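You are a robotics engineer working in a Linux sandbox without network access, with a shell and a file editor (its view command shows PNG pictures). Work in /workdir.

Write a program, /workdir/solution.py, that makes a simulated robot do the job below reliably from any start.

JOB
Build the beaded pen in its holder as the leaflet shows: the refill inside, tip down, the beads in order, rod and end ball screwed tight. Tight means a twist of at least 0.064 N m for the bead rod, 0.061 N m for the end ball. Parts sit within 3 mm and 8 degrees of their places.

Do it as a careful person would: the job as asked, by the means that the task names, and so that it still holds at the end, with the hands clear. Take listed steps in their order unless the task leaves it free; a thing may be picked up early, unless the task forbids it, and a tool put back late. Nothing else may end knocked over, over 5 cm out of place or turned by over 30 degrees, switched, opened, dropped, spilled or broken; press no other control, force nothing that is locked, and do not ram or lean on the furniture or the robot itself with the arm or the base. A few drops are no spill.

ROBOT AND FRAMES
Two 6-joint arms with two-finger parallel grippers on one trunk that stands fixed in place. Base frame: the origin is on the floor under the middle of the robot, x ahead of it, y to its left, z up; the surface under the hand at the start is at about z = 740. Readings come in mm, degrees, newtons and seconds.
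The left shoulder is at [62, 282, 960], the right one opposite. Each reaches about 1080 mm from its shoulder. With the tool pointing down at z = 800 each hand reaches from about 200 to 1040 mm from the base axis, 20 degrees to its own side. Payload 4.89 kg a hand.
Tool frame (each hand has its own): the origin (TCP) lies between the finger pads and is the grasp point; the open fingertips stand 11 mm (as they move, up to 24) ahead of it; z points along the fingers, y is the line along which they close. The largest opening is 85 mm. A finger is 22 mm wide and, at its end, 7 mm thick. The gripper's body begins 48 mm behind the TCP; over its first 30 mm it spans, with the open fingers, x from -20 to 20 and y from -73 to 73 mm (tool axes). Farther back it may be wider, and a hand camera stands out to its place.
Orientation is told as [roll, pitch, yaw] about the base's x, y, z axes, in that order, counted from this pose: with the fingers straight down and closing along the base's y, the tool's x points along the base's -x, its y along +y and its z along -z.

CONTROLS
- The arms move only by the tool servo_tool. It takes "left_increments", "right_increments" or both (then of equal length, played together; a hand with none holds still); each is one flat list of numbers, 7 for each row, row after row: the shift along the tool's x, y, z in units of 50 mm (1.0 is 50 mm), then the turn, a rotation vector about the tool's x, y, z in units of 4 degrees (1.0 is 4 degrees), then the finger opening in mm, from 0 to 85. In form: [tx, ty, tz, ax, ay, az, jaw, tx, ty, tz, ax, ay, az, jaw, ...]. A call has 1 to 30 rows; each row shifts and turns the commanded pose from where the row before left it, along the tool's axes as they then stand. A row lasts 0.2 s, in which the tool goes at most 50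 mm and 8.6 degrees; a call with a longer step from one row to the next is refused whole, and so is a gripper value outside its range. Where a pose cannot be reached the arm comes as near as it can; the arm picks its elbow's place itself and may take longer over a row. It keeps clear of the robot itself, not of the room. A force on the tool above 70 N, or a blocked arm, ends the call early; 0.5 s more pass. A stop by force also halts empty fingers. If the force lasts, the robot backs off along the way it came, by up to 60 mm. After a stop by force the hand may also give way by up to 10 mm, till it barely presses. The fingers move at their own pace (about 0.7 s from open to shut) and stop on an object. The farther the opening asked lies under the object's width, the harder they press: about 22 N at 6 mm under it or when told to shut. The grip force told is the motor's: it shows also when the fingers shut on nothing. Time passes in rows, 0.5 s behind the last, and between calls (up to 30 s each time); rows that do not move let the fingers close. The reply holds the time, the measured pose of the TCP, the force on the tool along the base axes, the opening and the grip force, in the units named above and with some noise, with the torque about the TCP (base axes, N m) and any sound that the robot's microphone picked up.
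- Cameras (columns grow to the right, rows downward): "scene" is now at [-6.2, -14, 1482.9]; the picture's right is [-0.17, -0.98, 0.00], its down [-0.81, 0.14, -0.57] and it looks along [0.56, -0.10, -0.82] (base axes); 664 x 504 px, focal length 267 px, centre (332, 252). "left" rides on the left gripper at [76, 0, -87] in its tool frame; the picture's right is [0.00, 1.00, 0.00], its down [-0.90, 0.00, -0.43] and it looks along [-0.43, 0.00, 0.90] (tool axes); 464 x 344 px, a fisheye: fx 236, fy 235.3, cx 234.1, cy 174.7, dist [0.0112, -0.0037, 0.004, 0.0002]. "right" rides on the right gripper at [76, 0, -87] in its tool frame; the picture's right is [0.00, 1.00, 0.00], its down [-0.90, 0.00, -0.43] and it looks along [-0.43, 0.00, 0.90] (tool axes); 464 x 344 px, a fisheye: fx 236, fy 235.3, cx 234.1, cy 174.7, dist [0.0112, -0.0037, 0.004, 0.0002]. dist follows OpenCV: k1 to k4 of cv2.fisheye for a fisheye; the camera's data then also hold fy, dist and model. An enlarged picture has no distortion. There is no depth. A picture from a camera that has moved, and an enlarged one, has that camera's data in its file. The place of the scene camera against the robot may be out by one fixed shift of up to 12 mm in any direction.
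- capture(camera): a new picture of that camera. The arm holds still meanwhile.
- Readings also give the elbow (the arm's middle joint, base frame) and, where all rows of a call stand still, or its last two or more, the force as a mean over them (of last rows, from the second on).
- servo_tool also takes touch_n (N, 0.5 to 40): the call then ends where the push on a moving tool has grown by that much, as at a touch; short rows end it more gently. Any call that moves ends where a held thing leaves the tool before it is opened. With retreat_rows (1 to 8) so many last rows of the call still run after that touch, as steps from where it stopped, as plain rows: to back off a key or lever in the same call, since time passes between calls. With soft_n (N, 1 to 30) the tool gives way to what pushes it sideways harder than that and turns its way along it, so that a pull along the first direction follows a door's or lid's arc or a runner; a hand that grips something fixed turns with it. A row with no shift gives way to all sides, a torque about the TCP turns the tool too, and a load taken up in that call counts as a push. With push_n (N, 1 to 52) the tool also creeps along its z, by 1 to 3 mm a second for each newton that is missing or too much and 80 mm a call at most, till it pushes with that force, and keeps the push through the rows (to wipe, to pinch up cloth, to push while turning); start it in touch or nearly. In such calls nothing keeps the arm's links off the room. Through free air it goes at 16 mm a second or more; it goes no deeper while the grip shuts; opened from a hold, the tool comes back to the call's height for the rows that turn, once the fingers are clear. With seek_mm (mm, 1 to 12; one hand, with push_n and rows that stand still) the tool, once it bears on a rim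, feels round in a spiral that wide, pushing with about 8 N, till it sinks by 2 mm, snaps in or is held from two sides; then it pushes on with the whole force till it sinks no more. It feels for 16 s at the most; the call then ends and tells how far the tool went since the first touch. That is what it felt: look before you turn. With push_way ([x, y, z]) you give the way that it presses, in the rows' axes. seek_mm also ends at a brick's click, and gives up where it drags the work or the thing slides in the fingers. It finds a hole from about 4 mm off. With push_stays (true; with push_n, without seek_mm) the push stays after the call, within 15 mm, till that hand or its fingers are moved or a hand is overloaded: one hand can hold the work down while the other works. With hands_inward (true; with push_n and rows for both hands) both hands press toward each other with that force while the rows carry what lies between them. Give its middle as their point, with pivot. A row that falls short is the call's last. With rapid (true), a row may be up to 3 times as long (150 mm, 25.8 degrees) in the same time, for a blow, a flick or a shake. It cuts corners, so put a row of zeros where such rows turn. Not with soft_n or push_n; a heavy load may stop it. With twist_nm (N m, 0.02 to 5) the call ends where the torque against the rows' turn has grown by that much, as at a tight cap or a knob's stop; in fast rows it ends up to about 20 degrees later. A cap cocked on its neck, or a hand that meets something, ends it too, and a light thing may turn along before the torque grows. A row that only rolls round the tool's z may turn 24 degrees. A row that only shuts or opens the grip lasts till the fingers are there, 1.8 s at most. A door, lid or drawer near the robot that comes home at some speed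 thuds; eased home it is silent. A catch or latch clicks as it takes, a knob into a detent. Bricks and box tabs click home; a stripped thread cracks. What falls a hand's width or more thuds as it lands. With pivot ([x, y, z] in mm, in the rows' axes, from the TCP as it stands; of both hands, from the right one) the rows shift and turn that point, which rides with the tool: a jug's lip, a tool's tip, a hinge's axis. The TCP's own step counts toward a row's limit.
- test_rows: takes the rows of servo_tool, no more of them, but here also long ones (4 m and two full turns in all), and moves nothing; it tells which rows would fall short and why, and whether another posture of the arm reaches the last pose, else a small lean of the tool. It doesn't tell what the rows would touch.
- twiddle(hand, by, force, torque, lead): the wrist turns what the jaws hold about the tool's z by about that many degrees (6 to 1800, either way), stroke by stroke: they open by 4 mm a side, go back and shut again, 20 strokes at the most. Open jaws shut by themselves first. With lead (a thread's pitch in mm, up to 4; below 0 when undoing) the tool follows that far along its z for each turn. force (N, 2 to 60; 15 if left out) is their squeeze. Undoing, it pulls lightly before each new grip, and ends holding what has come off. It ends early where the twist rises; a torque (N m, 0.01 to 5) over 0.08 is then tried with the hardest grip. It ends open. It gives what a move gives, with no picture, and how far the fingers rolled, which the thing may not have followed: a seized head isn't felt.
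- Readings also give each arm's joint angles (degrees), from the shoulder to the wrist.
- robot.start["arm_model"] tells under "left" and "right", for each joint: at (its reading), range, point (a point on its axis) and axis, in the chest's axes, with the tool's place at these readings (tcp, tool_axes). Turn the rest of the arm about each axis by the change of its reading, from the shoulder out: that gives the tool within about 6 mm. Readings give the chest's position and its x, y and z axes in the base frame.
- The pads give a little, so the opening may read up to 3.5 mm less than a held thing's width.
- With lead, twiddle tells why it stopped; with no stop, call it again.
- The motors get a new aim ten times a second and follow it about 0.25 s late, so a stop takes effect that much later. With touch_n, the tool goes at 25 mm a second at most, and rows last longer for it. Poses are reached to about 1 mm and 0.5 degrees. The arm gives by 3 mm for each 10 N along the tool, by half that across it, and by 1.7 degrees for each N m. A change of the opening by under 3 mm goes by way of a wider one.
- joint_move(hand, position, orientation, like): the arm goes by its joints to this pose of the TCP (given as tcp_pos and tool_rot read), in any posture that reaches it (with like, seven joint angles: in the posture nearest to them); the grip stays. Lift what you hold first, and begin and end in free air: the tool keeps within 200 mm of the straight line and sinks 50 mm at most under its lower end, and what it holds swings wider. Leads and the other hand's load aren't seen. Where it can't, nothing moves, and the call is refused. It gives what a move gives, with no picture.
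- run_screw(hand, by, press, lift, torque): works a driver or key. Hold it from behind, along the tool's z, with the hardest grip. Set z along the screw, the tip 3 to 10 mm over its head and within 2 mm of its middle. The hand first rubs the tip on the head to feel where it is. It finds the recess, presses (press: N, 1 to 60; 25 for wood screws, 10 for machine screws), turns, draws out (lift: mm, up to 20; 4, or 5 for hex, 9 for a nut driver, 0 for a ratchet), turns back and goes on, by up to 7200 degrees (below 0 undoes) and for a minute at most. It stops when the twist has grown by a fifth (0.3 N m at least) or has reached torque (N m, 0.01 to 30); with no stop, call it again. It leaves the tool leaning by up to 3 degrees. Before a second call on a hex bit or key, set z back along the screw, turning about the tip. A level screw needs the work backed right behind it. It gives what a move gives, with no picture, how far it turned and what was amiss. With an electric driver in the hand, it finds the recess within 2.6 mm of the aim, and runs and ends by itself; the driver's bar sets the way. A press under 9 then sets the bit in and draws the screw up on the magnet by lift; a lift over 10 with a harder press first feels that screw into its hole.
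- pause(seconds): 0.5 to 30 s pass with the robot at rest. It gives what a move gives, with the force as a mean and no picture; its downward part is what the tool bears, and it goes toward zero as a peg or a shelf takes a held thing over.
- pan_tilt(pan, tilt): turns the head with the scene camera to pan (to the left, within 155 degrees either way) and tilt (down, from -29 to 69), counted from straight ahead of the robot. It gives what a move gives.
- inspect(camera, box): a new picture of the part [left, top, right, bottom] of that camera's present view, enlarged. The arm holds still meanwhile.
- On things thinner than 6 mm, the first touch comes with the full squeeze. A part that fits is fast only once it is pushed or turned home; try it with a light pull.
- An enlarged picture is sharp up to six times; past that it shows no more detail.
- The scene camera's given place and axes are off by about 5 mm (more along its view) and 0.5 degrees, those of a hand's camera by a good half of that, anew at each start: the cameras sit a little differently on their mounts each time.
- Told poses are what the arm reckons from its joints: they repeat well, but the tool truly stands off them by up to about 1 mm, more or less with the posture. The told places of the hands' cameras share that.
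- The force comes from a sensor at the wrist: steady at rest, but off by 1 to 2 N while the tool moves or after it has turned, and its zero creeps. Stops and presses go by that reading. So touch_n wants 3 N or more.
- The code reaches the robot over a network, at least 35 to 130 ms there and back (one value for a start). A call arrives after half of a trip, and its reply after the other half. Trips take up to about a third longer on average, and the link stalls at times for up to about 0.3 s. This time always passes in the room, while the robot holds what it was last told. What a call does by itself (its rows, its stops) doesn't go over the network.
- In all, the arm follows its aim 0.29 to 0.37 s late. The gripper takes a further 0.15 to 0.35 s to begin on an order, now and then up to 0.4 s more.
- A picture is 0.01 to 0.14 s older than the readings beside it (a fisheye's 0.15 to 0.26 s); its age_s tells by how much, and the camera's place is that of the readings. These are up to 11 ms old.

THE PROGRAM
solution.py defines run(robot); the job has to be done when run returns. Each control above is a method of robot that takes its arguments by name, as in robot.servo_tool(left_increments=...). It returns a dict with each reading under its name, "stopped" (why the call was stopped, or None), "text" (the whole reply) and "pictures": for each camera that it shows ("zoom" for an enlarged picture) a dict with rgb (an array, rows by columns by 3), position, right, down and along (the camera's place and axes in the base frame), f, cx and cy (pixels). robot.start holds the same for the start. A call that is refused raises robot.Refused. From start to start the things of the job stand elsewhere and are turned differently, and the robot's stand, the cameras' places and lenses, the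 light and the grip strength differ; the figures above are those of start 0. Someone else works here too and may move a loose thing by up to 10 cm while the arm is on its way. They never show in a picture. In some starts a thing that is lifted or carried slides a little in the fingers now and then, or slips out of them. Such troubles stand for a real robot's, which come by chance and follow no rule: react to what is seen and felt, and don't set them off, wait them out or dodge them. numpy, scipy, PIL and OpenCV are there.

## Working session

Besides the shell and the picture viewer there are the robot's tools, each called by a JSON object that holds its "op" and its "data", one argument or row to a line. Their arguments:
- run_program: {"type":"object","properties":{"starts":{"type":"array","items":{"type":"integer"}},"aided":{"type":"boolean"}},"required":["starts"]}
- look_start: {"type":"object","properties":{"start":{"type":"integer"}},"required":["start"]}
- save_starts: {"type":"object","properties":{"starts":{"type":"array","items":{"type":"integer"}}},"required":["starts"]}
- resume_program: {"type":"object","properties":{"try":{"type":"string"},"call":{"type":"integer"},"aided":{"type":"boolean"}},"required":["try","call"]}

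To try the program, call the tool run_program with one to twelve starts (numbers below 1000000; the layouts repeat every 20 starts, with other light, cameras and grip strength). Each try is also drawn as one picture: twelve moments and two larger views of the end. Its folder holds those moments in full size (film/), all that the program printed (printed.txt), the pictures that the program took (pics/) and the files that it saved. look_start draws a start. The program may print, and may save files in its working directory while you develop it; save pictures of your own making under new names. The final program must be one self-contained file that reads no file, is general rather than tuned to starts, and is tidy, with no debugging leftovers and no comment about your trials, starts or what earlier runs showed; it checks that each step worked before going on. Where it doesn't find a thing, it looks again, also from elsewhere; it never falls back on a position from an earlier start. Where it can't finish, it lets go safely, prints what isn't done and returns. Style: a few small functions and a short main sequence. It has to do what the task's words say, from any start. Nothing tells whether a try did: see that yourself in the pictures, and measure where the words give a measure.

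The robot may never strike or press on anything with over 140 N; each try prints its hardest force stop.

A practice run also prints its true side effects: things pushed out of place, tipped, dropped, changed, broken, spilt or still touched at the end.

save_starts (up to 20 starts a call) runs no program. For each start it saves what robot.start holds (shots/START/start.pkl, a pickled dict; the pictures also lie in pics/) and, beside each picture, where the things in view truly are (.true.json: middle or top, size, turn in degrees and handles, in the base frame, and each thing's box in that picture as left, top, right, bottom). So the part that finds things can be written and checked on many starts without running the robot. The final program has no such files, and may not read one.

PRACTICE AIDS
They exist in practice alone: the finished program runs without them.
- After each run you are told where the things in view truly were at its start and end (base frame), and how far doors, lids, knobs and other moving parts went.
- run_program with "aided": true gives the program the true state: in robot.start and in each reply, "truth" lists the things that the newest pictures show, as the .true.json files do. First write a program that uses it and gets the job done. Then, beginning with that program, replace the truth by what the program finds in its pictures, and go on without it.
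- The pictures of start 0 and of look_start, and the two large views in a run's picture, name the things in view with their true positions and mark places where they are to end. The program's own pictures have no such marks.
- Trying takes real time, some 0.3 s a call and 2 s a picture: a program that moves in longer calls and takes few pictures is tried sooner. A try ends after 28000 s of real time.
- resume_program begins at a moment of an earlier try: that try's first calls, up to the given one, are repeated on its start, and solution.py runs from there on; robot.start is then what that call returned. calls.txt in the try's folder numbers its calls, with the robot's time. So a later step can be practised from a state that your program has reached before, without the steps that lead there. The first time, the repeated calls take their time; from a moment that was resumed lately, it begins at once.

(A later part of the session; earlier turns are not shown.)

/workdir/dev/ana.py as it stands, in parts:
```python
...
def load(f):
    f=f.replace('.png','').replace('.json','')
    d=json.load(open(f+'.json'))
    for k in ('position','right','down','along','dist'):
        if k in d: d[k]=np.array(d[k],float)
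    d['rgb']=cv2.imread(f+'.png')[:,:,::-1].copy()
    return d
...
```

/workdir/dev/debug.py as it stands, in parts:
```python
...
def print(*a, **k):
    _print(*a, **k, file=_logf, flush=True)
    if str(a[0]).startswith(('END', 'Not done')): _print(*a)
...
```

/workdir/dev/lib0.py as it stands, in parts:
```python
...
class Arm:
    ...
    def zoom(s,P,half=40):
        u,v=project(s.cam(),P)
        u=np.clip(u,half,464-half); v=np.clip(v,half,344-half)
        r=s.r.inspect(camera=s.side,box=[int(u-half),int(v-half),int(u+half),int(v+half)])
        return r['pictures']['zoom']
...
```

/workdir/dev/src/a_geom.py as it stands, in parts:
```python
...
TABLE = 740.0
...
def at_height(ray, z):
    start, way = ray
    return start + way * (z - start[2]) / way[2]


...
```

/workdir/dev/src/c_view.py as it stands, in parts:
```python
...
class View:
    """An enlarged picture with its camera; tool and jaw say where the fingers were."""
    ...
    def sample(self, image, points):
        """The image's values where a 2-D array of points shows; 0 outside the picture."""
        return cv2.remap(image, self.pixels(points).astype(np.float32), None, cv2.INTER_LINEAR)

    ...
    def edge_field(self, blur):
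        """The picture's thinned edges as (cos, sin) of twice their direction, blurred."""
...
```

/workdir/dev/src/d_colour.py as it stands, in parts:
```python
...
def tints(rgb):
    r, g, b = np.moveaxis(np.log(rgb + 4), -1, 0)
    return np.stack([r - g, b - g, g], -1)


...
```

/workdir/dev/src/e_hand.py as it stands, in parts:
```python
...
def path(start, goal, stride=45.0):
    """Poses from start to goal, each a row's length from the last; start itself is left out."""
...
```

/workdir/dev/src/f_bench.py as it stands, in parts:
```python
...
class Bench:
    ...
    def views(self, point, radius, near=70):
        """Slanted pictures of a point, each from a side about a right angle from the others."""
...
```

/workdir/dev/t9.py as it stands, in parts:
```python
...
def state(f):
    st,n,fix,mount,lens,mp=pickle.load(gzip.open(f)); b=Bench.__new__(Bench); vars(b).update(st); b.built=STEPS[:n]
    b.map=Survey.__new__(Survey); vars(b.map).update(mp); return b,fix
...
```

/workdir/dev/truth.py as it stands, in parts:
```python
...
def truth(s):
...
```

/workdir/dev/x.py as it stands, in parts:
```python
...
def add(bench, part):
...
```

```bash
cd /workdir && show(){ grep -v "cannot" runs/024_start$1/log.txt | awk "/$2/{f=1} f" | grep -v put_back | cut -c1-150 | head -$3; echo ----; }; show 16 "add first spacer" 12; show 16 "add second spacer" 22;  show 2 "add first spacer" 10; show 2 "add end ball" 50; show 18 "add second spacer" 40
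```

```text
[187] add first spacer
[187] find first spacer
    fit68 examine m=0.47 at [546.26 -11.11 749.23] tilt 3.1 d [-0.86 -2.54 -7.62] [-1.7 -2.6 -0.1]
  TROUBLE in find first spacer [200]: it is not to be seen
[200] find first spacer
[200] survey first spacer
    survey 69 wood [ 0.19 -0.36  5.35]
    fit70 examine m=0.65 at [ 765.44 -108.04  756.82] tilt 0.7 d [ 0.35 -0.01 -0.03] [ 0.6 -0.3  0. ]
    tint first spacer True [ 0.2  -0.65] [ 0.15 -0.58]
[212] pick first spacer
    fit71 pick m=0.88 at [ 765.27 -108.16  756.82] tilt 0.7 d [-0.17 -0.12  0.  ] [ 0. -0.  0.]
    tool [ 765.01 -107.89  798.73] yaw 62 tilt 0 w 13.1 held [ 0.23 -0.   17.21] [ 0.02 -0.   -1.  ] foot [  40.31 -203.34   39.43]
----
[285] add second spacer
[285] find second spacer
  TROUBLE in find second spacer [297]: it is not to be seen
[297] find second spacer
[297] survey second spacer
    survey 86 wood [ 0.22 -0.39  5.02]
  TROUBLE in find second spacer [338]: it is not to be seen
[338] find second spacer
[338] survey second spacer
    survey 120 wood [ 0.15 -0.34  5.41]
  TROUBLE in find second spacer [379]: it is not to be seen
[379] find second spacer
[379] survey second spacer
    survey 154 wood [ 0.18 -0.36  5.36]
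  TROUBLE in find second spacer [421]: it is not to be seen
  TROUBLE in add second spacer [421]: the second spacer could not be put in its place
Not done (skipped): second spacer
[421] add yellow bead
[421] find yellow bead
    fit188 examine m=0.96 at [546.46 -11.11 746.03] tilt 0.0 d [ 0.93 -0.97 -1.18] [0. 0. 0.]
    tint yellow bead True [ 0.06 -1.22] [ 0.13 -1.2 ]
    bore [ 0. -0.  1.] 1.67
----
[157] add first spacer
[157] find first spacer
  TROUBLE in find first spacer [169]: it is not to be seen
[169] find first spacer
[169] survey first spacer
    survey 62 wood [ 0.14 -0.37  5.39]
    fit63 examine m=0.91 at [788.26 -18.11 757.82] tilt 0.2 d [-1.69 -0.63  0.77] [-0.2 -0.   0. ]
    tint first spacer True [ 0.18 -0.62] [ 0.17 -0.65]
[181] pick first spacer
    fit64 pick m=0.89 at [788.13 -18.37 757.82] tilt 0.2 d [-0.13 -0.25  0.  ] [-0. -0. -0.]
----
[490] add end ball
[490] find end ball
  TROUBLE in find end ball [503]: it is not to be seen
[503] find end ball
[503] survey end ball
    survey 202 wood [ 0.13 -0.35  5.34]
  TROUBLE in find end ball [544]: it is not to be seen
[544] find end ball
[544] survey end ball
    survey 209 wood [ 0.15 -0.4   5.31]
    fit212 examine m=0.88 at [732.76 -59.16 759.93] tilt 0.0 d [-1.48 -3.05  0.49] [0. 0. 0.]
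    tint end ball True [-0.07  0.23] [-0.08  0.27]
[568] pick end ball
    fit213 pick m=0.48 at [732.46 -59.31 759.93] tilt 0.0 d [-0.31 -0.15  0.  ] [0. 0. 0.]
    tool [732.11 -59.73 802.23] yaw 40 tilt 0 w 12.8 held [ 0.08 -0.   17.9 ] [-0. -0. -1.] foot [  76.81 -233.06   37.52]
[574] insert end ball
  DROP end ball at row 7 of 7 [601.02 148.68 948.23]
  TROUBLE in insert end ball [578]: dropped on purpose
[580] on_pen end ball
    fit214 on_pen m=0.81 at [600.64 148.74 910.51] tilt 0.6 d [-0.38  0.25  2.17] [-0.  0. -0.]
    tint end ball True [-0.09  0.25] [-0.08  0.19]
    RISE end ball 3.17 lean 0.6 
[586] tighten end ball
    ! 590 None ['fingers rolled: 1110.0', 'strokes: 7'] [600.91 148.83 928.5 ] F [-7.4, -3.9, 0.9] w 19.6
    ! 591 the grip shut on nothing ['fingers rolled: 305.0', 'strokes: 4'] [598.41 148.83 936.2 ] F [-5.4, -2.8, 1.3] w 0.0
    tight False
[593] on_pen end ball
    fit215 on_pen m=0.85 at [597.88 144.97 907.68] tilt 0.5 d [-2.76 -3.75 -0.66] [ 0.1 -0.   0. ]
    tint end ball True [-0.09  0.25] [-0.08  0.21]
    RISE end ball 0.34 lean 1.4 
  TROUBLE in add end ball [599]: the end ball could not be put in its place
Not done (skipped): end ball
Not done: end ball - the end ball could not be put in its place
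END built 8 troubles 18 calls 600 time 1003.7 real 1398 cpu 107
----
[269] add second spacer
[269] find second spacer
    fit82 examine m=0.48 at [497.13 -58.96 750.45] tilt 0.4 d [-5.08 -0.29 -6.22] [-0.3 -0.2  0. ]
  TROUBLE in find second spacer [281]: it is not to be seen
[281] find second spacer
[281] survey second spacer
    survey 83 wood [ 0.11 -0.37  5.28]
    fit95 examine m=0.54 at [497.62 -58.44 750.  ] tilt 3.5 d [-0.98 -0.61 -6.67] [3.2 1.4 0.1]
    tint second spacer True [ 0.03 -1.13] [ 0.06 -1.07]
[304] pick second spacer
    fit96 pick m=0.39 at [497.6  -57.61 750.  ] tilt 3.5 d [-0.02  0.82  0.  ] [-0. -0. -0.]
    tool [497.88 -58.22 791.2 ] yaw 73 tilt 0 w 15.9 held [-0.44  0.   16.71] [ 0.04 -0.04 -1.  ] foot [-73.18 -10.71  31.54]
[310] insert second spacer
  DROP second spacer at row 3 of 4 [565.67 -26.77 944.25]
  TROUBLE in insert second spacer [314]: dropped on purpose
[316] on_pen second spacer
    fit97 on_pen m=0.48 at [566.11 -27.55 892.66] tilt 0.9 d [0.07 0.02 6.9 ] [-0.1  0.5 -0. ]
    RISE second spacer None lean 0.7 
[322] find second spacer
[322] survey second spacer
    survey 98 wood [ 0.13 -0.36  4.98]
  TROUBLE in find second spacer [339]: it is not to be seen
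[339] find second spacer
[339] survey second spacer
    survey 110 wood [ 0.11 -0.37  5.27]
    fit136 examine m=0.74 at [ 899.63 -367.58  746.04] tilt 90.0 d [ 3.14 -4.41 -0.23] [ 0.4  0.2 21. ]
    fit137 examine m=0.74 at [ 899.63 -367.57  746.02] tilt 89.8 d [ 3.14 -4.41 -0.24] [0.9 0.5 1.7]
    fit138 examine m=0.72 at [ 899.6  -367.58  746.03] tilt 90.0 d [ 3.11 -4.41 -0.24] [ -1.5  -1.9 -18. ]
    tint second spacer True [ 0.23 -0.8 ] [ 0.14 -0.55]
[381] pick second spacer
    fit144 pick m=0.78 at [ 899.72 -367.97  746.04] tilt 90.0 d [ 0.09 -0.39  0.  ] [-0. -0. -0.]
    tool [ 899.61 -367.78  791.4 ] yaw 41 tilt 0 w 12.8 held [ 0.07  0.   20.56] [ 1.  0. -0.] foot [ 241.81 -409.45   26.58]
[387] insert second spacer
    fit145 measure_held m=0.85 at [565.96 -28.24 926.44] tilt 0.2 d [-0.32  0.03  0.2 ] [-0.1  0.5 -0.5]
    fit146 measure_mouth m=0.54 at [566.09 -27.97 907.51] tilt 0.7 d [ 0.08 -0.68 -0.05] [ 0.  0. -0.]
    ! 397 TOUCH [] [575.07 -46.59 904.83] F [0.0, 0.1, 2.2] w 12.8
    fit147 measure_held m=0.86 at [566.28 -28.16 927.46] tilt 0.1 d [-0.05 -0.17  0.08] [ 0.   0.1 -0.1]
    fit148 measure_mouth m=0.60 at [566.06 -28.22 907.53] tilt 0.4 d [-0.03 -0.26 -0.04] [-0. -0.  0.]
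    ! 401 TOUCH [] [575.35 -47.03 904.31] F [0.4, 0.0, 2.0] w 12.8
    fit149 measure_held m=0.85 at [566.21 -28.24 927.12] tilt 0.5 d [ 0.09  0.21 -0.  ] [ 0.   0.1 -0.2]
----
```

```bash
cd /workdir && ls runs/024_start16/*survey* runs/024_start2/*survey* | tr '\n' ' '; cat dev/t9.py dev/mont.py
```

```text
runs/024_start16/fit001_survey.png runs/024_start16/fit035_survey.png runs/024_start16/fit059_survey.png runs/024_start16/fit069_survey.png runs/024_start16/fit073_survey.png runs/024_start16/fit086_survey.png runs/024_start16/fit120_survey.png runs/024_start16/fit154_survey.png runs/024_start16/fit192_survey.png runs/024_start16/fit203_survey.png runs/024_start16/fit210_survey.png runs/024_start16/fit217_survey.png runs/024_start2/fit001_survey.png runs/024_start2/fit035_survey.png runs/024_start2/fit062_survey.png runs/024_start2/fit066_survey.png runs/024_start2/fit076_survey.png runs/024_start2/fit085_survey.png runs/024_start2/fit119_survey.png runs/024_start2/fit153_survey.png runs/024_start2/fit191_survey.png runs/024_start2/fit194_survey.png runs/024_start2/fit197_survey.png runs/024_start2/fit202_survey.png runs/024_start2/fit209_survey.png from dev.vt import *
from dev.truth import truth
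import gzip,pickle
np.set_printoptions(precision=2,suppress=True)
def state(f):
    st,n,fix,mount,lens,mp=pickle.load(gzip.open(f)); b=Bench.__new__(Bench); vars(b).update(st); b.built=STEPS[:n]
    b.map=Survey.__new__(Survey); vars(b.map).update(mp); return b,fix
if __name__=='__main__':
  for s in (0,10,17):
    b,fix=state(sorted(glob.glob(f'runs/016_start{s}/state*'))[0])
    fs=sorted(glob.glob(f'runs/016_start{s}/pics/*zoom.json'))
    b.map=Survey([View(load(f),fix) for f in fs[12:15]],b.holder[:3,3]); note_things(b)
    for p in (STEPS[4],STEPS[8]):
        T=[np.array(t['centre']) for t in truth(s) if t['name'] in ('gold spacer','end ball')]
        N=[t['name'] for t in truth(s) if t['name'] in ('gold spacer','end ball')]
        o=[]
        for r in sightings(b,p):
            x=at_height(r,758); d=[norm(x-t) for t in T]; o.append((N[np.argmin(d)][:4] if min(d)<12 else '-',round(min(d),1)))
        print(s,p.name,o)
    bright = b.map.mask(["gold", "brass", "yellow", "wood", "shade", "brown", "white", "grey"])
    print([round(float(bright[b.map.window(np.r_[g[:2],758],8)].mean()),2) for g in b.things['pegs']])
  for s,c,ax in ((10,(736.5,36.3,747.7),(.92,-.27,.3)),(17,(855.6,-36.45,746.5),(.58,-.43,.69))):
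    b,fix=state(sorted(glob.glob(f'runs/016_start{s}/state*'))[-1]); p=STEPS[3]
    fr=pin(swing(UP,np.array(ax)),UP*7.35,c); t=time.time()
    for g in islice(roomiest(grips(b,p,fr),b.blocks(p.name),gripper(24),8),0,40,8):
        h=upright(p,inv(g)@fr); print(s,'yaw',round(yaw_of(g)),'pitch',round(np.degrees(np.arcsin(g[2,0]))),'held',apply(h,UP*7.35),'lean',round(np.degrees(np.arctan2(h[0,2],-h[2,2]))),round(time.time()-t,1))
import sys,glob
from PIL import Image, ImageDraw
def mont(fs,out='/workdir/pics/m.png',cols=4,size=464):
    n=len(fs); rows=(n+cols-1)//cols
    W=Image.new('RGB',(min(cols,n)*size,rows*size))
    for i,f in enumerate(fs):
        im=Image.open(f).convert('RGB'); s=size/max(im.size); im=im.resize((int(im.size[0]*s),int(im.size[1]*s)),Image.LANCZOS)
        ImageDraw.Draw(im).text((3,3),'/'.join(f.split('/')[-3::2]),fill=(255,0,255))
        W.paste(im,((i%cols)*size,(i//cols)*size))
    W.save(out)
if __name__=='__main__':
    mont(sys.argv[3:],cols=int(sys.argv[1]),size=int(sys.argv[2]))
```

```bash
cd /workdir && python - <<'EOF'
from PIL import Image
import glob
fs=['024_start16/fit035','024_start16/fit086','024_start16/fit120','024_start2/fit035','024_start2/fit119','024_start18/fit035']
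W=Image.new('RGB',(1560,1560))
for i,f in enumerate(fs):
    im=Image.open(f'runs/{f}_survey.png').crop((290,290,810,810)); W.paste(im,(i%3*520,i//3*520))
for i,s in enumerate((16,2,18)):
    f=sorted(glob.glob(f'runs/024_start{s}/pics/*zoom.png'))[14]; W.paste(Image.open(f).resize((520,520)),(i*520,1040))
W.save('pics/m.png')
EOF
```

```text
(no output)
```

View /workdir/pics/m.png

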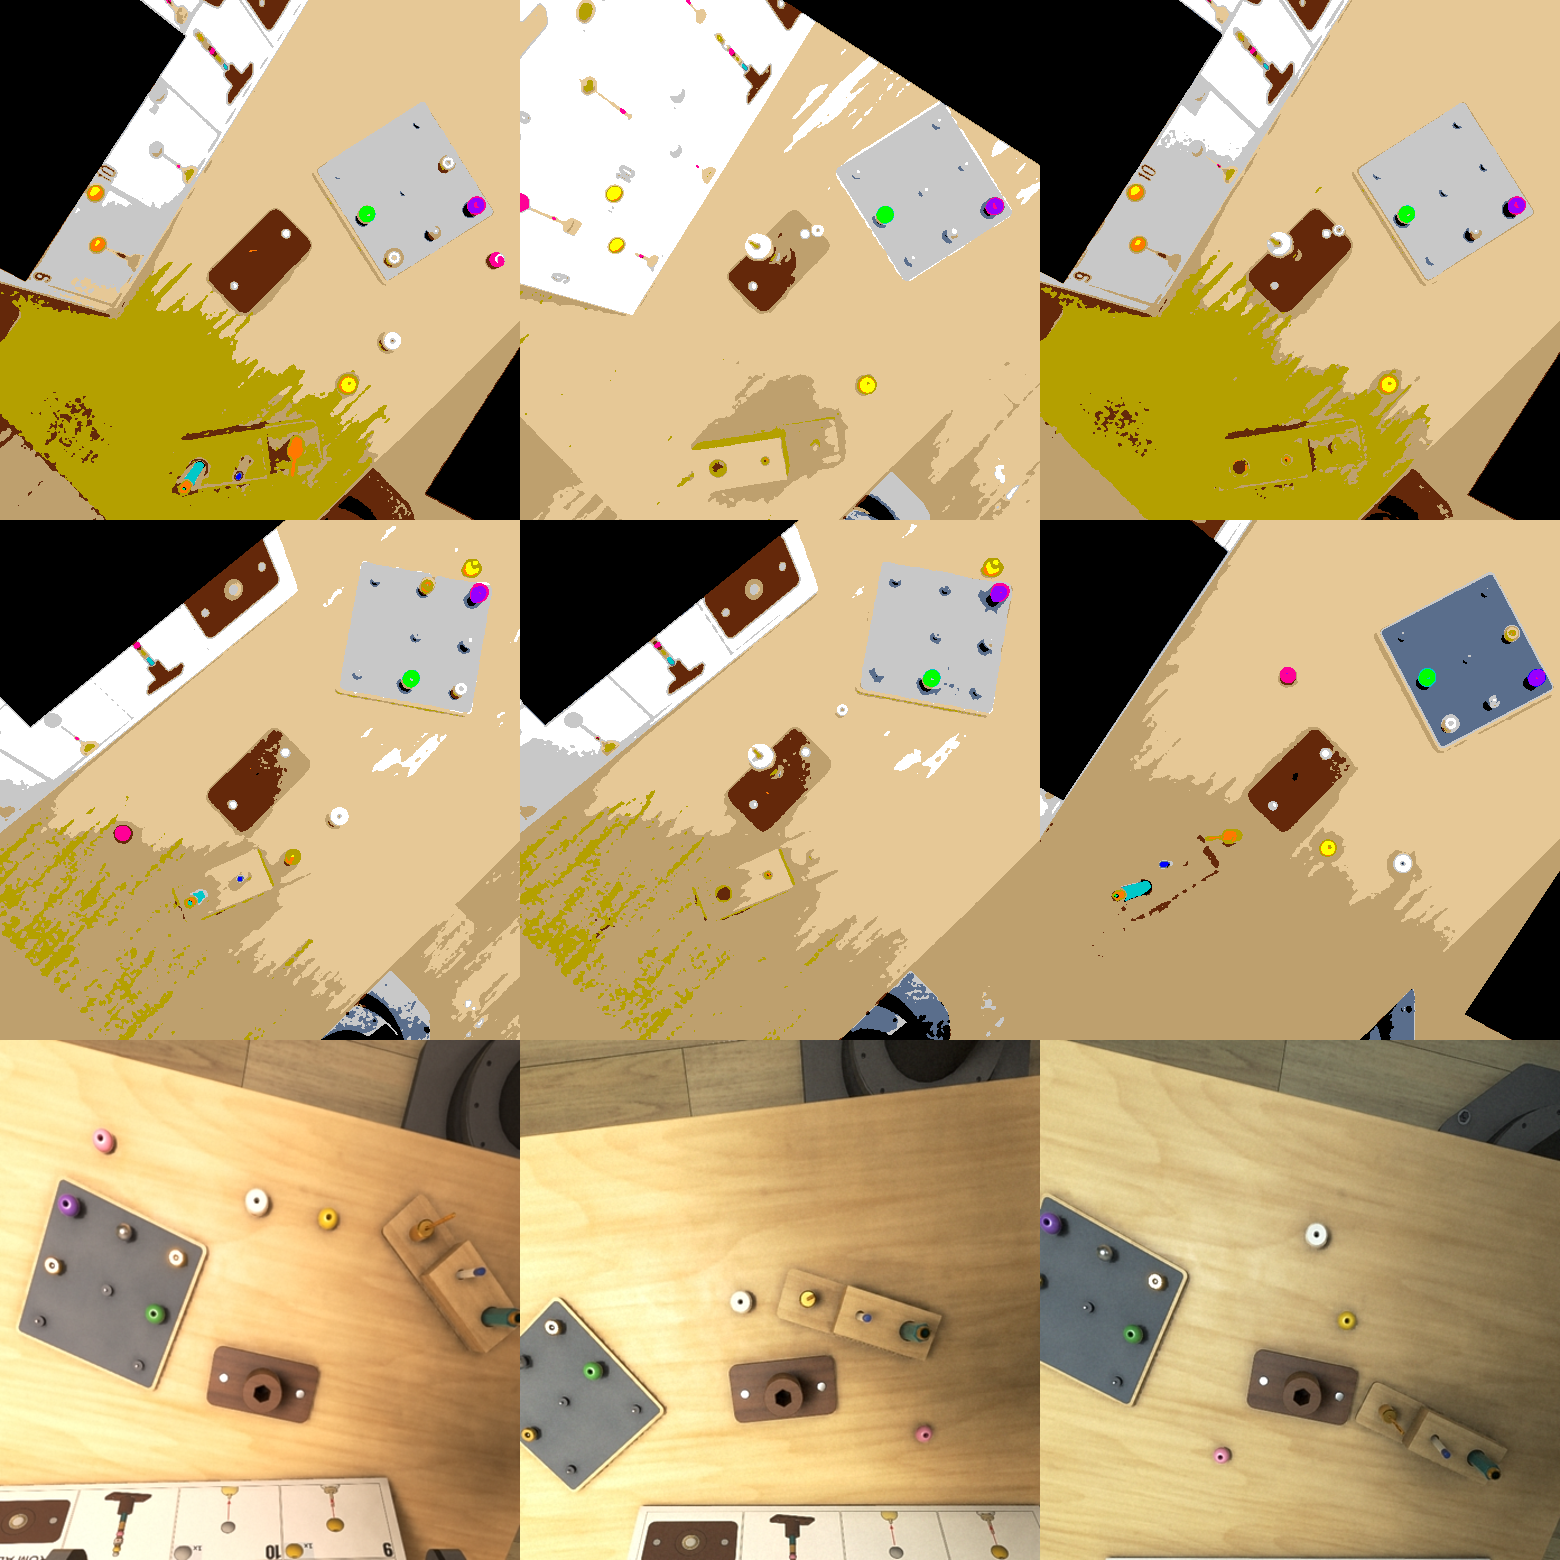

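```bash
cd /workdir
cp -r dev/src dev/src_022; cat dev/vt.py dev/truth.py; python - <<'EOF'
import json,glob
from PIL import Image
for f in sorted(glob.glob('/workdir/runs/024_start9/pics/*zoom.json'))[11:17]:
    j=json.load(open(f)); print(f[-14:], {k:j[k] for k in ('position','f','cx','cy')}, Image.open(f[:-4]+'png').size)
EOF
grep -v cannot runs/024_start9/log.txt | awk '/DROP dotted/{f=1} f' | head -8 | cut -c1-170;  awk '/survey pink bead/{n++} n>=2' runs/024_start9/log.txt | head -20 | cut -c1-200
```

```text
import sys,glob,json,time
sys.path.insert(0,'/workdir')
exec(''.join(open(f).read() for f in sorted(glob.glob('/workdir/dev/src/*.py'))))
from dev.ana import load
from PIL import Image,ImageDraw
def overlay(view,shape,frame,floor=-np.inf,text='',guess=None,size=464):
    im=Image.fromarray((255*(view.rgb/255)**.75).astype(np.uint8));D=ImageDraw.Draw(im)
    for fr,c in ((guess,(0,90,255)),(frame,(0,255,0))):
        if fr is None: continue
        for u,v in view.pixels(outline(view,shape,fr,floor)[0]): D.rectangle([u,v,u+(c[1]>200),v+(c[1]>200)],fill=c)
    D.text((3,3),text,fill=(255,0,255)); return im.resize((size,size*im.size[1]//im.size[0]))
def sheet(ims,cols=4,out='/workdir/pics/m.png'):
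    w,h=ims[0].size;W=Image.new('RGB',(w*min(cols,len(ims)),h*((len(ims)+cols-1)//cols)))
    for i,im in enumerate(ims): W.paste(im,((i%cols)*w,(i//cols)*h))
    W.save(out)
import json,numpy as np
EXTRA={2:[('yellow bead',[813,-66,747])],10:[('bead board',[647,-26,749]),('pen parts rack',[431,72,758])],13:[('beaded pen leaflet',[771,-252,873]),('pen parts rack',[466,-79,758])]}
YAW={(10,'bead board'):-45,(10,'pen parts rack'):-22,(13,'beaded pen leaflet'):-81,(13,'pen parts rack'):-61}
def truth(s):
    s%=20;T={}
    for c in ['scene','left','right']:
        for t in json.load(open(f'/workdir/shots/{s}/pics/000_{c}.true.json'))['things']: T[(t['name'],tuple(t['centre']))]=t
    L=list(T.values())+[dict(name=n,centre=c,yaw=YAW.get((s,n),0)) for n,c in EXTRA.get(s,[])]
    b=[t for t in L if t['name']=='bead board'][0];a=np.radians(b['yaw']);R=np.array([[np.cos(a),-np.sin(a)],[np.sin(a),np.cos(a)]])
    for n,o,z in [('gold spacer',(-47,-49.5),757),('gold spacer',(47,0),757),('end ball',(0,-49.5),760)]:
        c=np.r_[b['centre'][:2]+R@o,z]
        if not any(t['name']==n and np.linalg.norm(c-t['centre'])<8 for t in L): L.append(dict(name=n,centre=list(c.round())))
    return L
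/035_zoom.json {'position': [564.5, 108.2, 959.9], 'f': 1411.2, 'cx': 232.6, 'cy': 260.7} (464, 464)
/039_zoom.json {'position': [513.8, 136.7, 1209.6], 'f': 318.5, 'cx': 551.3, 'cy': 380.0} (464, 464)
/040_zoom.json {'position': [513.8, 136.7, 1209.7], 'f': 318.1, 'cx': -93.1, 'cy': 377.7} (464, 464)
/041_zoom.json {'position': [513.8, 136.7, 1209.6], 'f': 422.0, 'cx': 226.7, 'cy': 394.3} (464, 464)
/044_zoom.json {'position': [304.3, -27.0, 989.8], 'f': 1110.2, 'cx': 216.3, 'cy': -110.8} (464, 464)
/048_zoom.json {'position': [317.3, 224.9, 988.9], 'f': 1113.1, 'cx': 221.7, 'cy': -106.1} (464, 464)
  DROP dotted bead at row 4 of 5 [565.52 183.77 951.73]
  TROUBLE in insert dotted bead [287]: dropped on purpose
[287] put_back dotted bead
[289] on_pen dotted bead
    fit82 on_pen m=0.15 at [559.99 183.45 857.72] tilt 0.6 d [-5.28  0.08 -2.84] [-0.2 -0.2 -0. ]
    RISE dotted bead None lean 0.4 
[295] find dotted bead
[295] survey dotted bead
[208] survey pink bead
    survey 69 wood [ 0.13 -0.36  5.36]
  TROUBLE in find pink bead [213]: it is not to be seen
[213] put_back pink bead
[213] find pink bead
[213] survey pink bead
    cannot row 5, 6 (row 5: joint 3 at its end (1 is at the shoulder); short by 34.0 mm and 7.0 degrees; no clea
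    cannot row 6 (row 6: the arm would meet the other arm; short by 12.0 mm and 2.0 degrees; no clear posture re
    cannot row 7 (row 7: the arm would meet the other arm; short by 31.0 mm and 5.0 degrees; no clear posture re
  TROUBLE in survey pink bead [216]: the hand cannot get there
  TROUBLE in find pink bead [216]: the hand cannot get there
[216] put_back pink bead
  TROUBLE in add pink bead [216]: the pink bead could not be put in its place
Not done (skipped): pink bead
[216] add first spacer
[216] find first spacer
    fit70 examine m=0.81 at [621.89  72.33 757.1 ] tilt 1.1 d [-2.48 -2.53  0.23] [-0.8  0.8 -0. ]
    tint first spacer True [ 0.19 -0.64] [ 0.16 -0.63]
[222] pick first spacer
    fit71 pick m=0.89 at [621.91  72.48 757.1 ] tilt 1.1 d [0.02 0.16 0.  ] [-0.  0. -0.]
```

```bash
cd /workdir && python dev/mont.py 4 380 runs/024_start9/fit082a* runs/024_start9/fit082b* runs/024_start16/fit070a* runs/024_start16/fit070b* runs/024_start18/fit095a* runs/024_start18/fit145a* $(ls runs/024_start10/*examine* | tail -2)
```

```text
(no output)
```

View /workdir/pics/m.png

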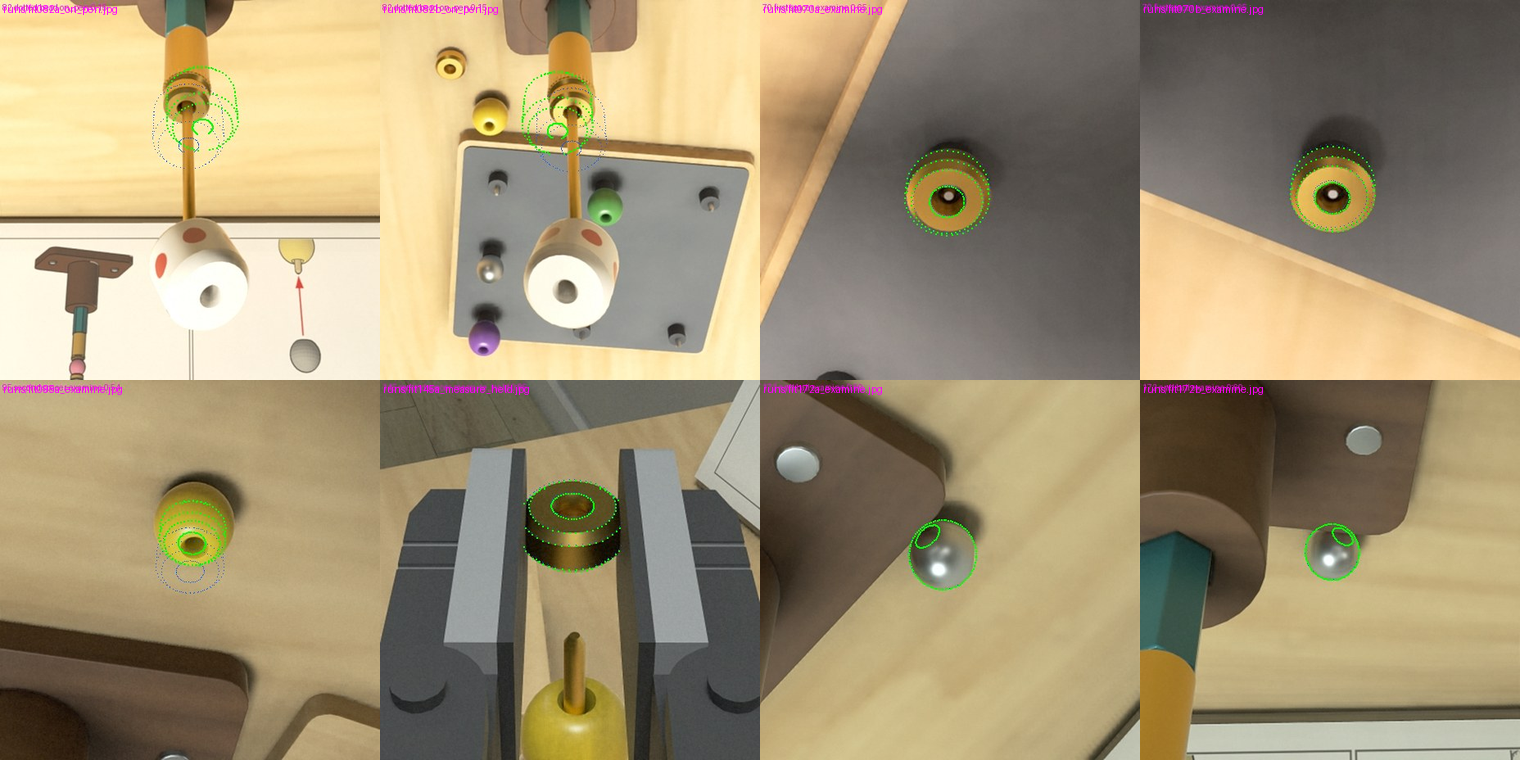

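```bash
cd /workdir && cat > dev/sv.py <<'EOF'
from dev.t9 import *
import os,re
def surveys(d):
    """[(call number, [json files])] of the hand surveys of a run"""
    out=[];fs=sorted(glob.glob(d+'/pics/*zoom.json'))[4:]
    js=[json.load(open(f)) for f in fs]; i=0
    while i+2<len(fs):
        if js[i]['f']<480 and js[i]['position'][2]>1120 and all(norm(np.subtract(js[i+k]['position'],js[i]['position']))<2 for k in (1,2)):
            out.append((int(os.path.basename(fs[i])[:3]),fs[i:i+3])); i+=3
        else: i+=1
    return out
def firsts():
    for d in sorted(glob.glob('runs/0[12]*_start*')):
        if int(d[5:8])>=16 and glob.glob(d+'/state*') and surveys(d) and int(d[5:8]) not in (17,18,21):
            yield d,int(d.split('start')[1])
EOF
cat > dev/t20.py <<'EOF'
from dev.sv import *
def mosaic(views,around):
    corner=np.r_[around[:2]-550,TABLE+8]; grid=corner+np.dstack([*np.mgrid[:1100,:1100][::-1],np.zeros((1100,1100))])
    rgb=np.zeros(grid.shape,np.float32)
    for view in views:
        inside=view.sample(np.ones(view.rgb.shape[:2],np.float32),grid)>.999; rgb[inside]=view.sample(view.rgb,grid)[inside]
    return rgb,corner
D=[]
for d,s in firsts():
    b,fix=state(sorted(glob.glob(d+'/state*'))[0]); views=[View(load(f),fix) for f in surveys(d)[0][1]]
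    rgb,corner=mosaic(views,b.holder[:3,3]); D.append((d,s,rgb.astype(np.uint8),corner,views[0].eye))
pickle.dump(D,open('/tmp/mos.pkl','wb')); print(len(D),sorted({s%20 for _,s,*_ in D}))
rows=[]
for d,s,rgb,corner,eye in D:
    row=[]
    for n in ('pink bead','yellow bead','dotted bead','gold spacer','end ball'):
        for t in truth(s):
            if t['name']==n:
                x,y=(at_height((eye,np.array(t['centre'])-eye),748)-corner)[:2].astype(int); row.append(rgb[y-14:y+14,x-14:x+14])
    rows.append(np.vstack(row[:6]))
Image.fromarray(np.hstack(rows)).resize((len(rows)*56,6*56),Image.LANCZOS).save('pics/m.png')
EOF
python -m dev.t20
```

```text
29 [0, 1, 2, 3, 4, 5, 6, 7, 8, 9, 10, 11, 12, 13, 14, 15, 16, 17, 18, 19]
```

View /workdir/pics/m.png

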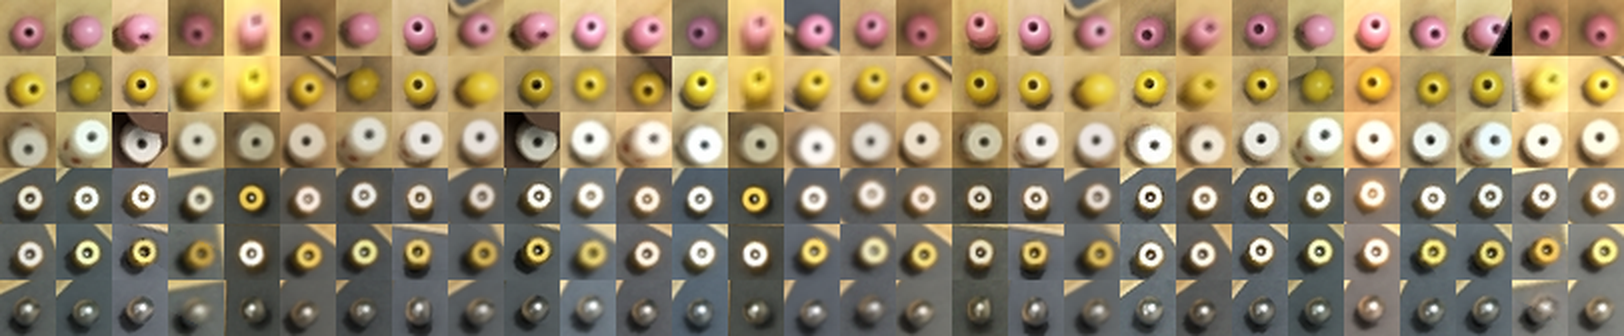

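```bash
cd /workdir && cat > dev/t21.py <<'EOF'
from dev.sv import *
D=pickle.load(open('/tmp/mos.pkl','rb'))
class P(View):
    def __init__(s,rgb): s.rgb=rgb.astype(np.float32); s.fields={}
def ring(field,r):
    y,x=np.mgrid[-13:14,-13:14]; d=np.hypot(x,y)+1e-6; w=np.exp(-((d-r)/.7)**2); w/=w.sum()
    return cv2.filter2D(field[...,0],-1,w*(x*x-y*y)/d**2)+cv2.filter2D(field[...,1],-1,w*2*x*y/d**2)
R=(4,5,6,7,8,9,10); F={}; FP=[]
for d,s,rgb,corner,eye in D:
    f=P(rgb).edge_field(1.0); S=np.array([ring(f,r) for r in R]); best=S[2:].max(0)
    tint=tints(cv2.GaussianBlur(rgb.astype(np.float32),(0,0),.8)); warm=np.float32((tint[...,0]>.03)&(tint[...,1]<-.2))
    w=tint[warm>0]; wood=np.median(w[w[:,2]>=np.median(w[:,2])],0)
    loc=(cv2.GaussianBlur(tint*warm[...,None],(0,0),20)+.01*wood)/(cv2.GaussianBlur(warm,(0,0),20)[...,None]+.01); tint=tint-loc
    T=[(t['name'],(at_height((eye,np.array(t['centre'])-eye),748)-corner)[:2]) for t in truth(s) if 'bead' in t['name'] and t['name'].endswith('bead') or t['name'] in('gold spacer','end ball')]
    yy,xx=np.mgrid[-6:7,-6:7]; ann=(np.hypot(xx,yy)>2.9)&(np.hypot(xx,yy)<5.2)
    seen=set()
    for y,x in np.argwhere((best==cv2.dilate(best,np.ones((13,13))))&(best>.15)):
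        if min(x,y)<8 or max(x,y)>1090: continue
        dd=[norm(p-(x,y)) for _,p in T]; k=int(np.argmin(dd)); v=np.r_[S[:,y,x],np.median(tint[y-6:y+7,x-6:x+7][ann],0)]
        if dd[k]<7: F.setdefault(T[k][0],[]).append(v); seen.add(k)
        elif np.hypot(x-550,y-550)<350: FP.append(v)
    for k in range(len(T)):
        if k not in seen: print('missed',d,T[k][0])
F['FP']=FP
for n,v in F.items():
    v=np.array(v); print(n,len(v),'best',np.percentile(v[:,2:7].max(1),[0,10,50,90,99]))
    for q in (0,50,100): print('   ',np.percentile(v,q,axis=0))
EOF
python -m dev.t21
```

```text
missed runs/016_start0 end ball
missed runs/016_start17 end ball
missed runs/019_start29 end ball
missed runs/019_start30 end ball
missed runs/022_start29 end ball
missed runs/023_start14 yellow bead
missed runs/023_start14 end ball
purple bead 27 best [0.6  0.62 0.69 0.81 0.89]
    [ 0.09  0.3   0.57  0.4   0.14  0.03 -0.02  0.17  0.77 -0.77]
    [ 0.24  0.46  0.69  0.61  0.32  0.16  0.09  0.2   0.88 -0.71]
    [ 0.32  0.62  0.9   0.72  0.47  0.31  0.25  0.35  1.   -0.59]
gold spacer 58 best [0.72 0.81 0.86 0.89 0.93]
    [ 0.23  0.52  0.72  0.51  0.16  0.02 -0.01 -0.16 -0.28 -0.16]
    [ 0.36  0.65  0.86  0.58  0.2   0.05  0.06 -0.08  0.22  0.24]
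    [0.46 0.77 0.95 0.7  0.31 0.12 0.17 0.09 0.35 0.59]
green bead 25 best [0.57 0.72 0.82 0.89 0.92]
    [-0.04  0.    0.04  0.13  0.11  0.03 -0.01 -0.66 -0.32 -0.36]
    [ 0.32  0.62  0.82  0.59  0.26  0.11  0.07 -0.6  -0.23 -0.04]
    [ 0.5   0.81  0.92  0.74  0.4   0.57  0.49 -0.46 -0.18  0.36]
pink bead 32 best [0.38 0.44 0.69 0.78 0.86]
    [-0.24 -0.17 -0.01  0.25  0.17  0.04 -0.02  0.13  0.24 -0.86]
    [ 0.21  0.37  0.63  0.64  0.39  0.17  0.1   0.23  0.44 -0.15]
    [ 0.32  0.6   0.8   0.88  0.77  0.33  0.36  0.31  0.51 -0.04]
yellow bead 28 best [0.46 0.5  0.75 0.82 0.85]
    [-0.22 -0.18 -0.17 -0.07  0.17  0.12  0.07 -0.04 -0.96 -0.51]
    [ 0.17  0.23  0.39  0.61  0.48  0.38  0.26 -0.   -0.73  0.07]
    [ 0.39  0.57  0.82  0.86  0.76  0.77  0.77  0.1  -0.41  0.34]
dotted bead 29 best [0.64 0.75 0.81 0.88 0.93]
    [ 0.06  0.01  0.04  0.21  0.59  0.64  0.38 -0.21  0.24  0.2 ]
    [ 0.16  0.04  0.09  0.34  0.73  0.81  0.46 -0.14  0.3   0.28]
    [ 0.2   0.07  0.14  0.42  0.8   0.95  0.6  -0.08  0.37  0.76]
end ball 23 best [0.21 0.35 0.46 0.54 0.61]
    [-0.12 -0.1  -0.04 -0.06 -0.   -0.05 -0.04 -0.2   0.19 -1.25]
    [ 0.08  0.14  0.32  0.31  0.3   0.13  0.08 -0.12  0.26 -0.68]
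    [ 0.26  0.51  0.62  0.57  0.44  0.54  0.41 -0.01  0.37 -0.53]
FP 29533 best [0.15 0.17 0.22 0.32 0.48]
    [-0.25 -0.27 -0.25 -0.19 -0.14 -0.23 -0.26 -0.69 -0.71 -4.04]
    [ 0.02  0.07  0.16  0.15  0.1   0.05  0.01 -0.    0.    0.01]
    [0.65 0.76 0.89 0.87 0.92 0.79 0.67 0.36 0.92 1.85]
```

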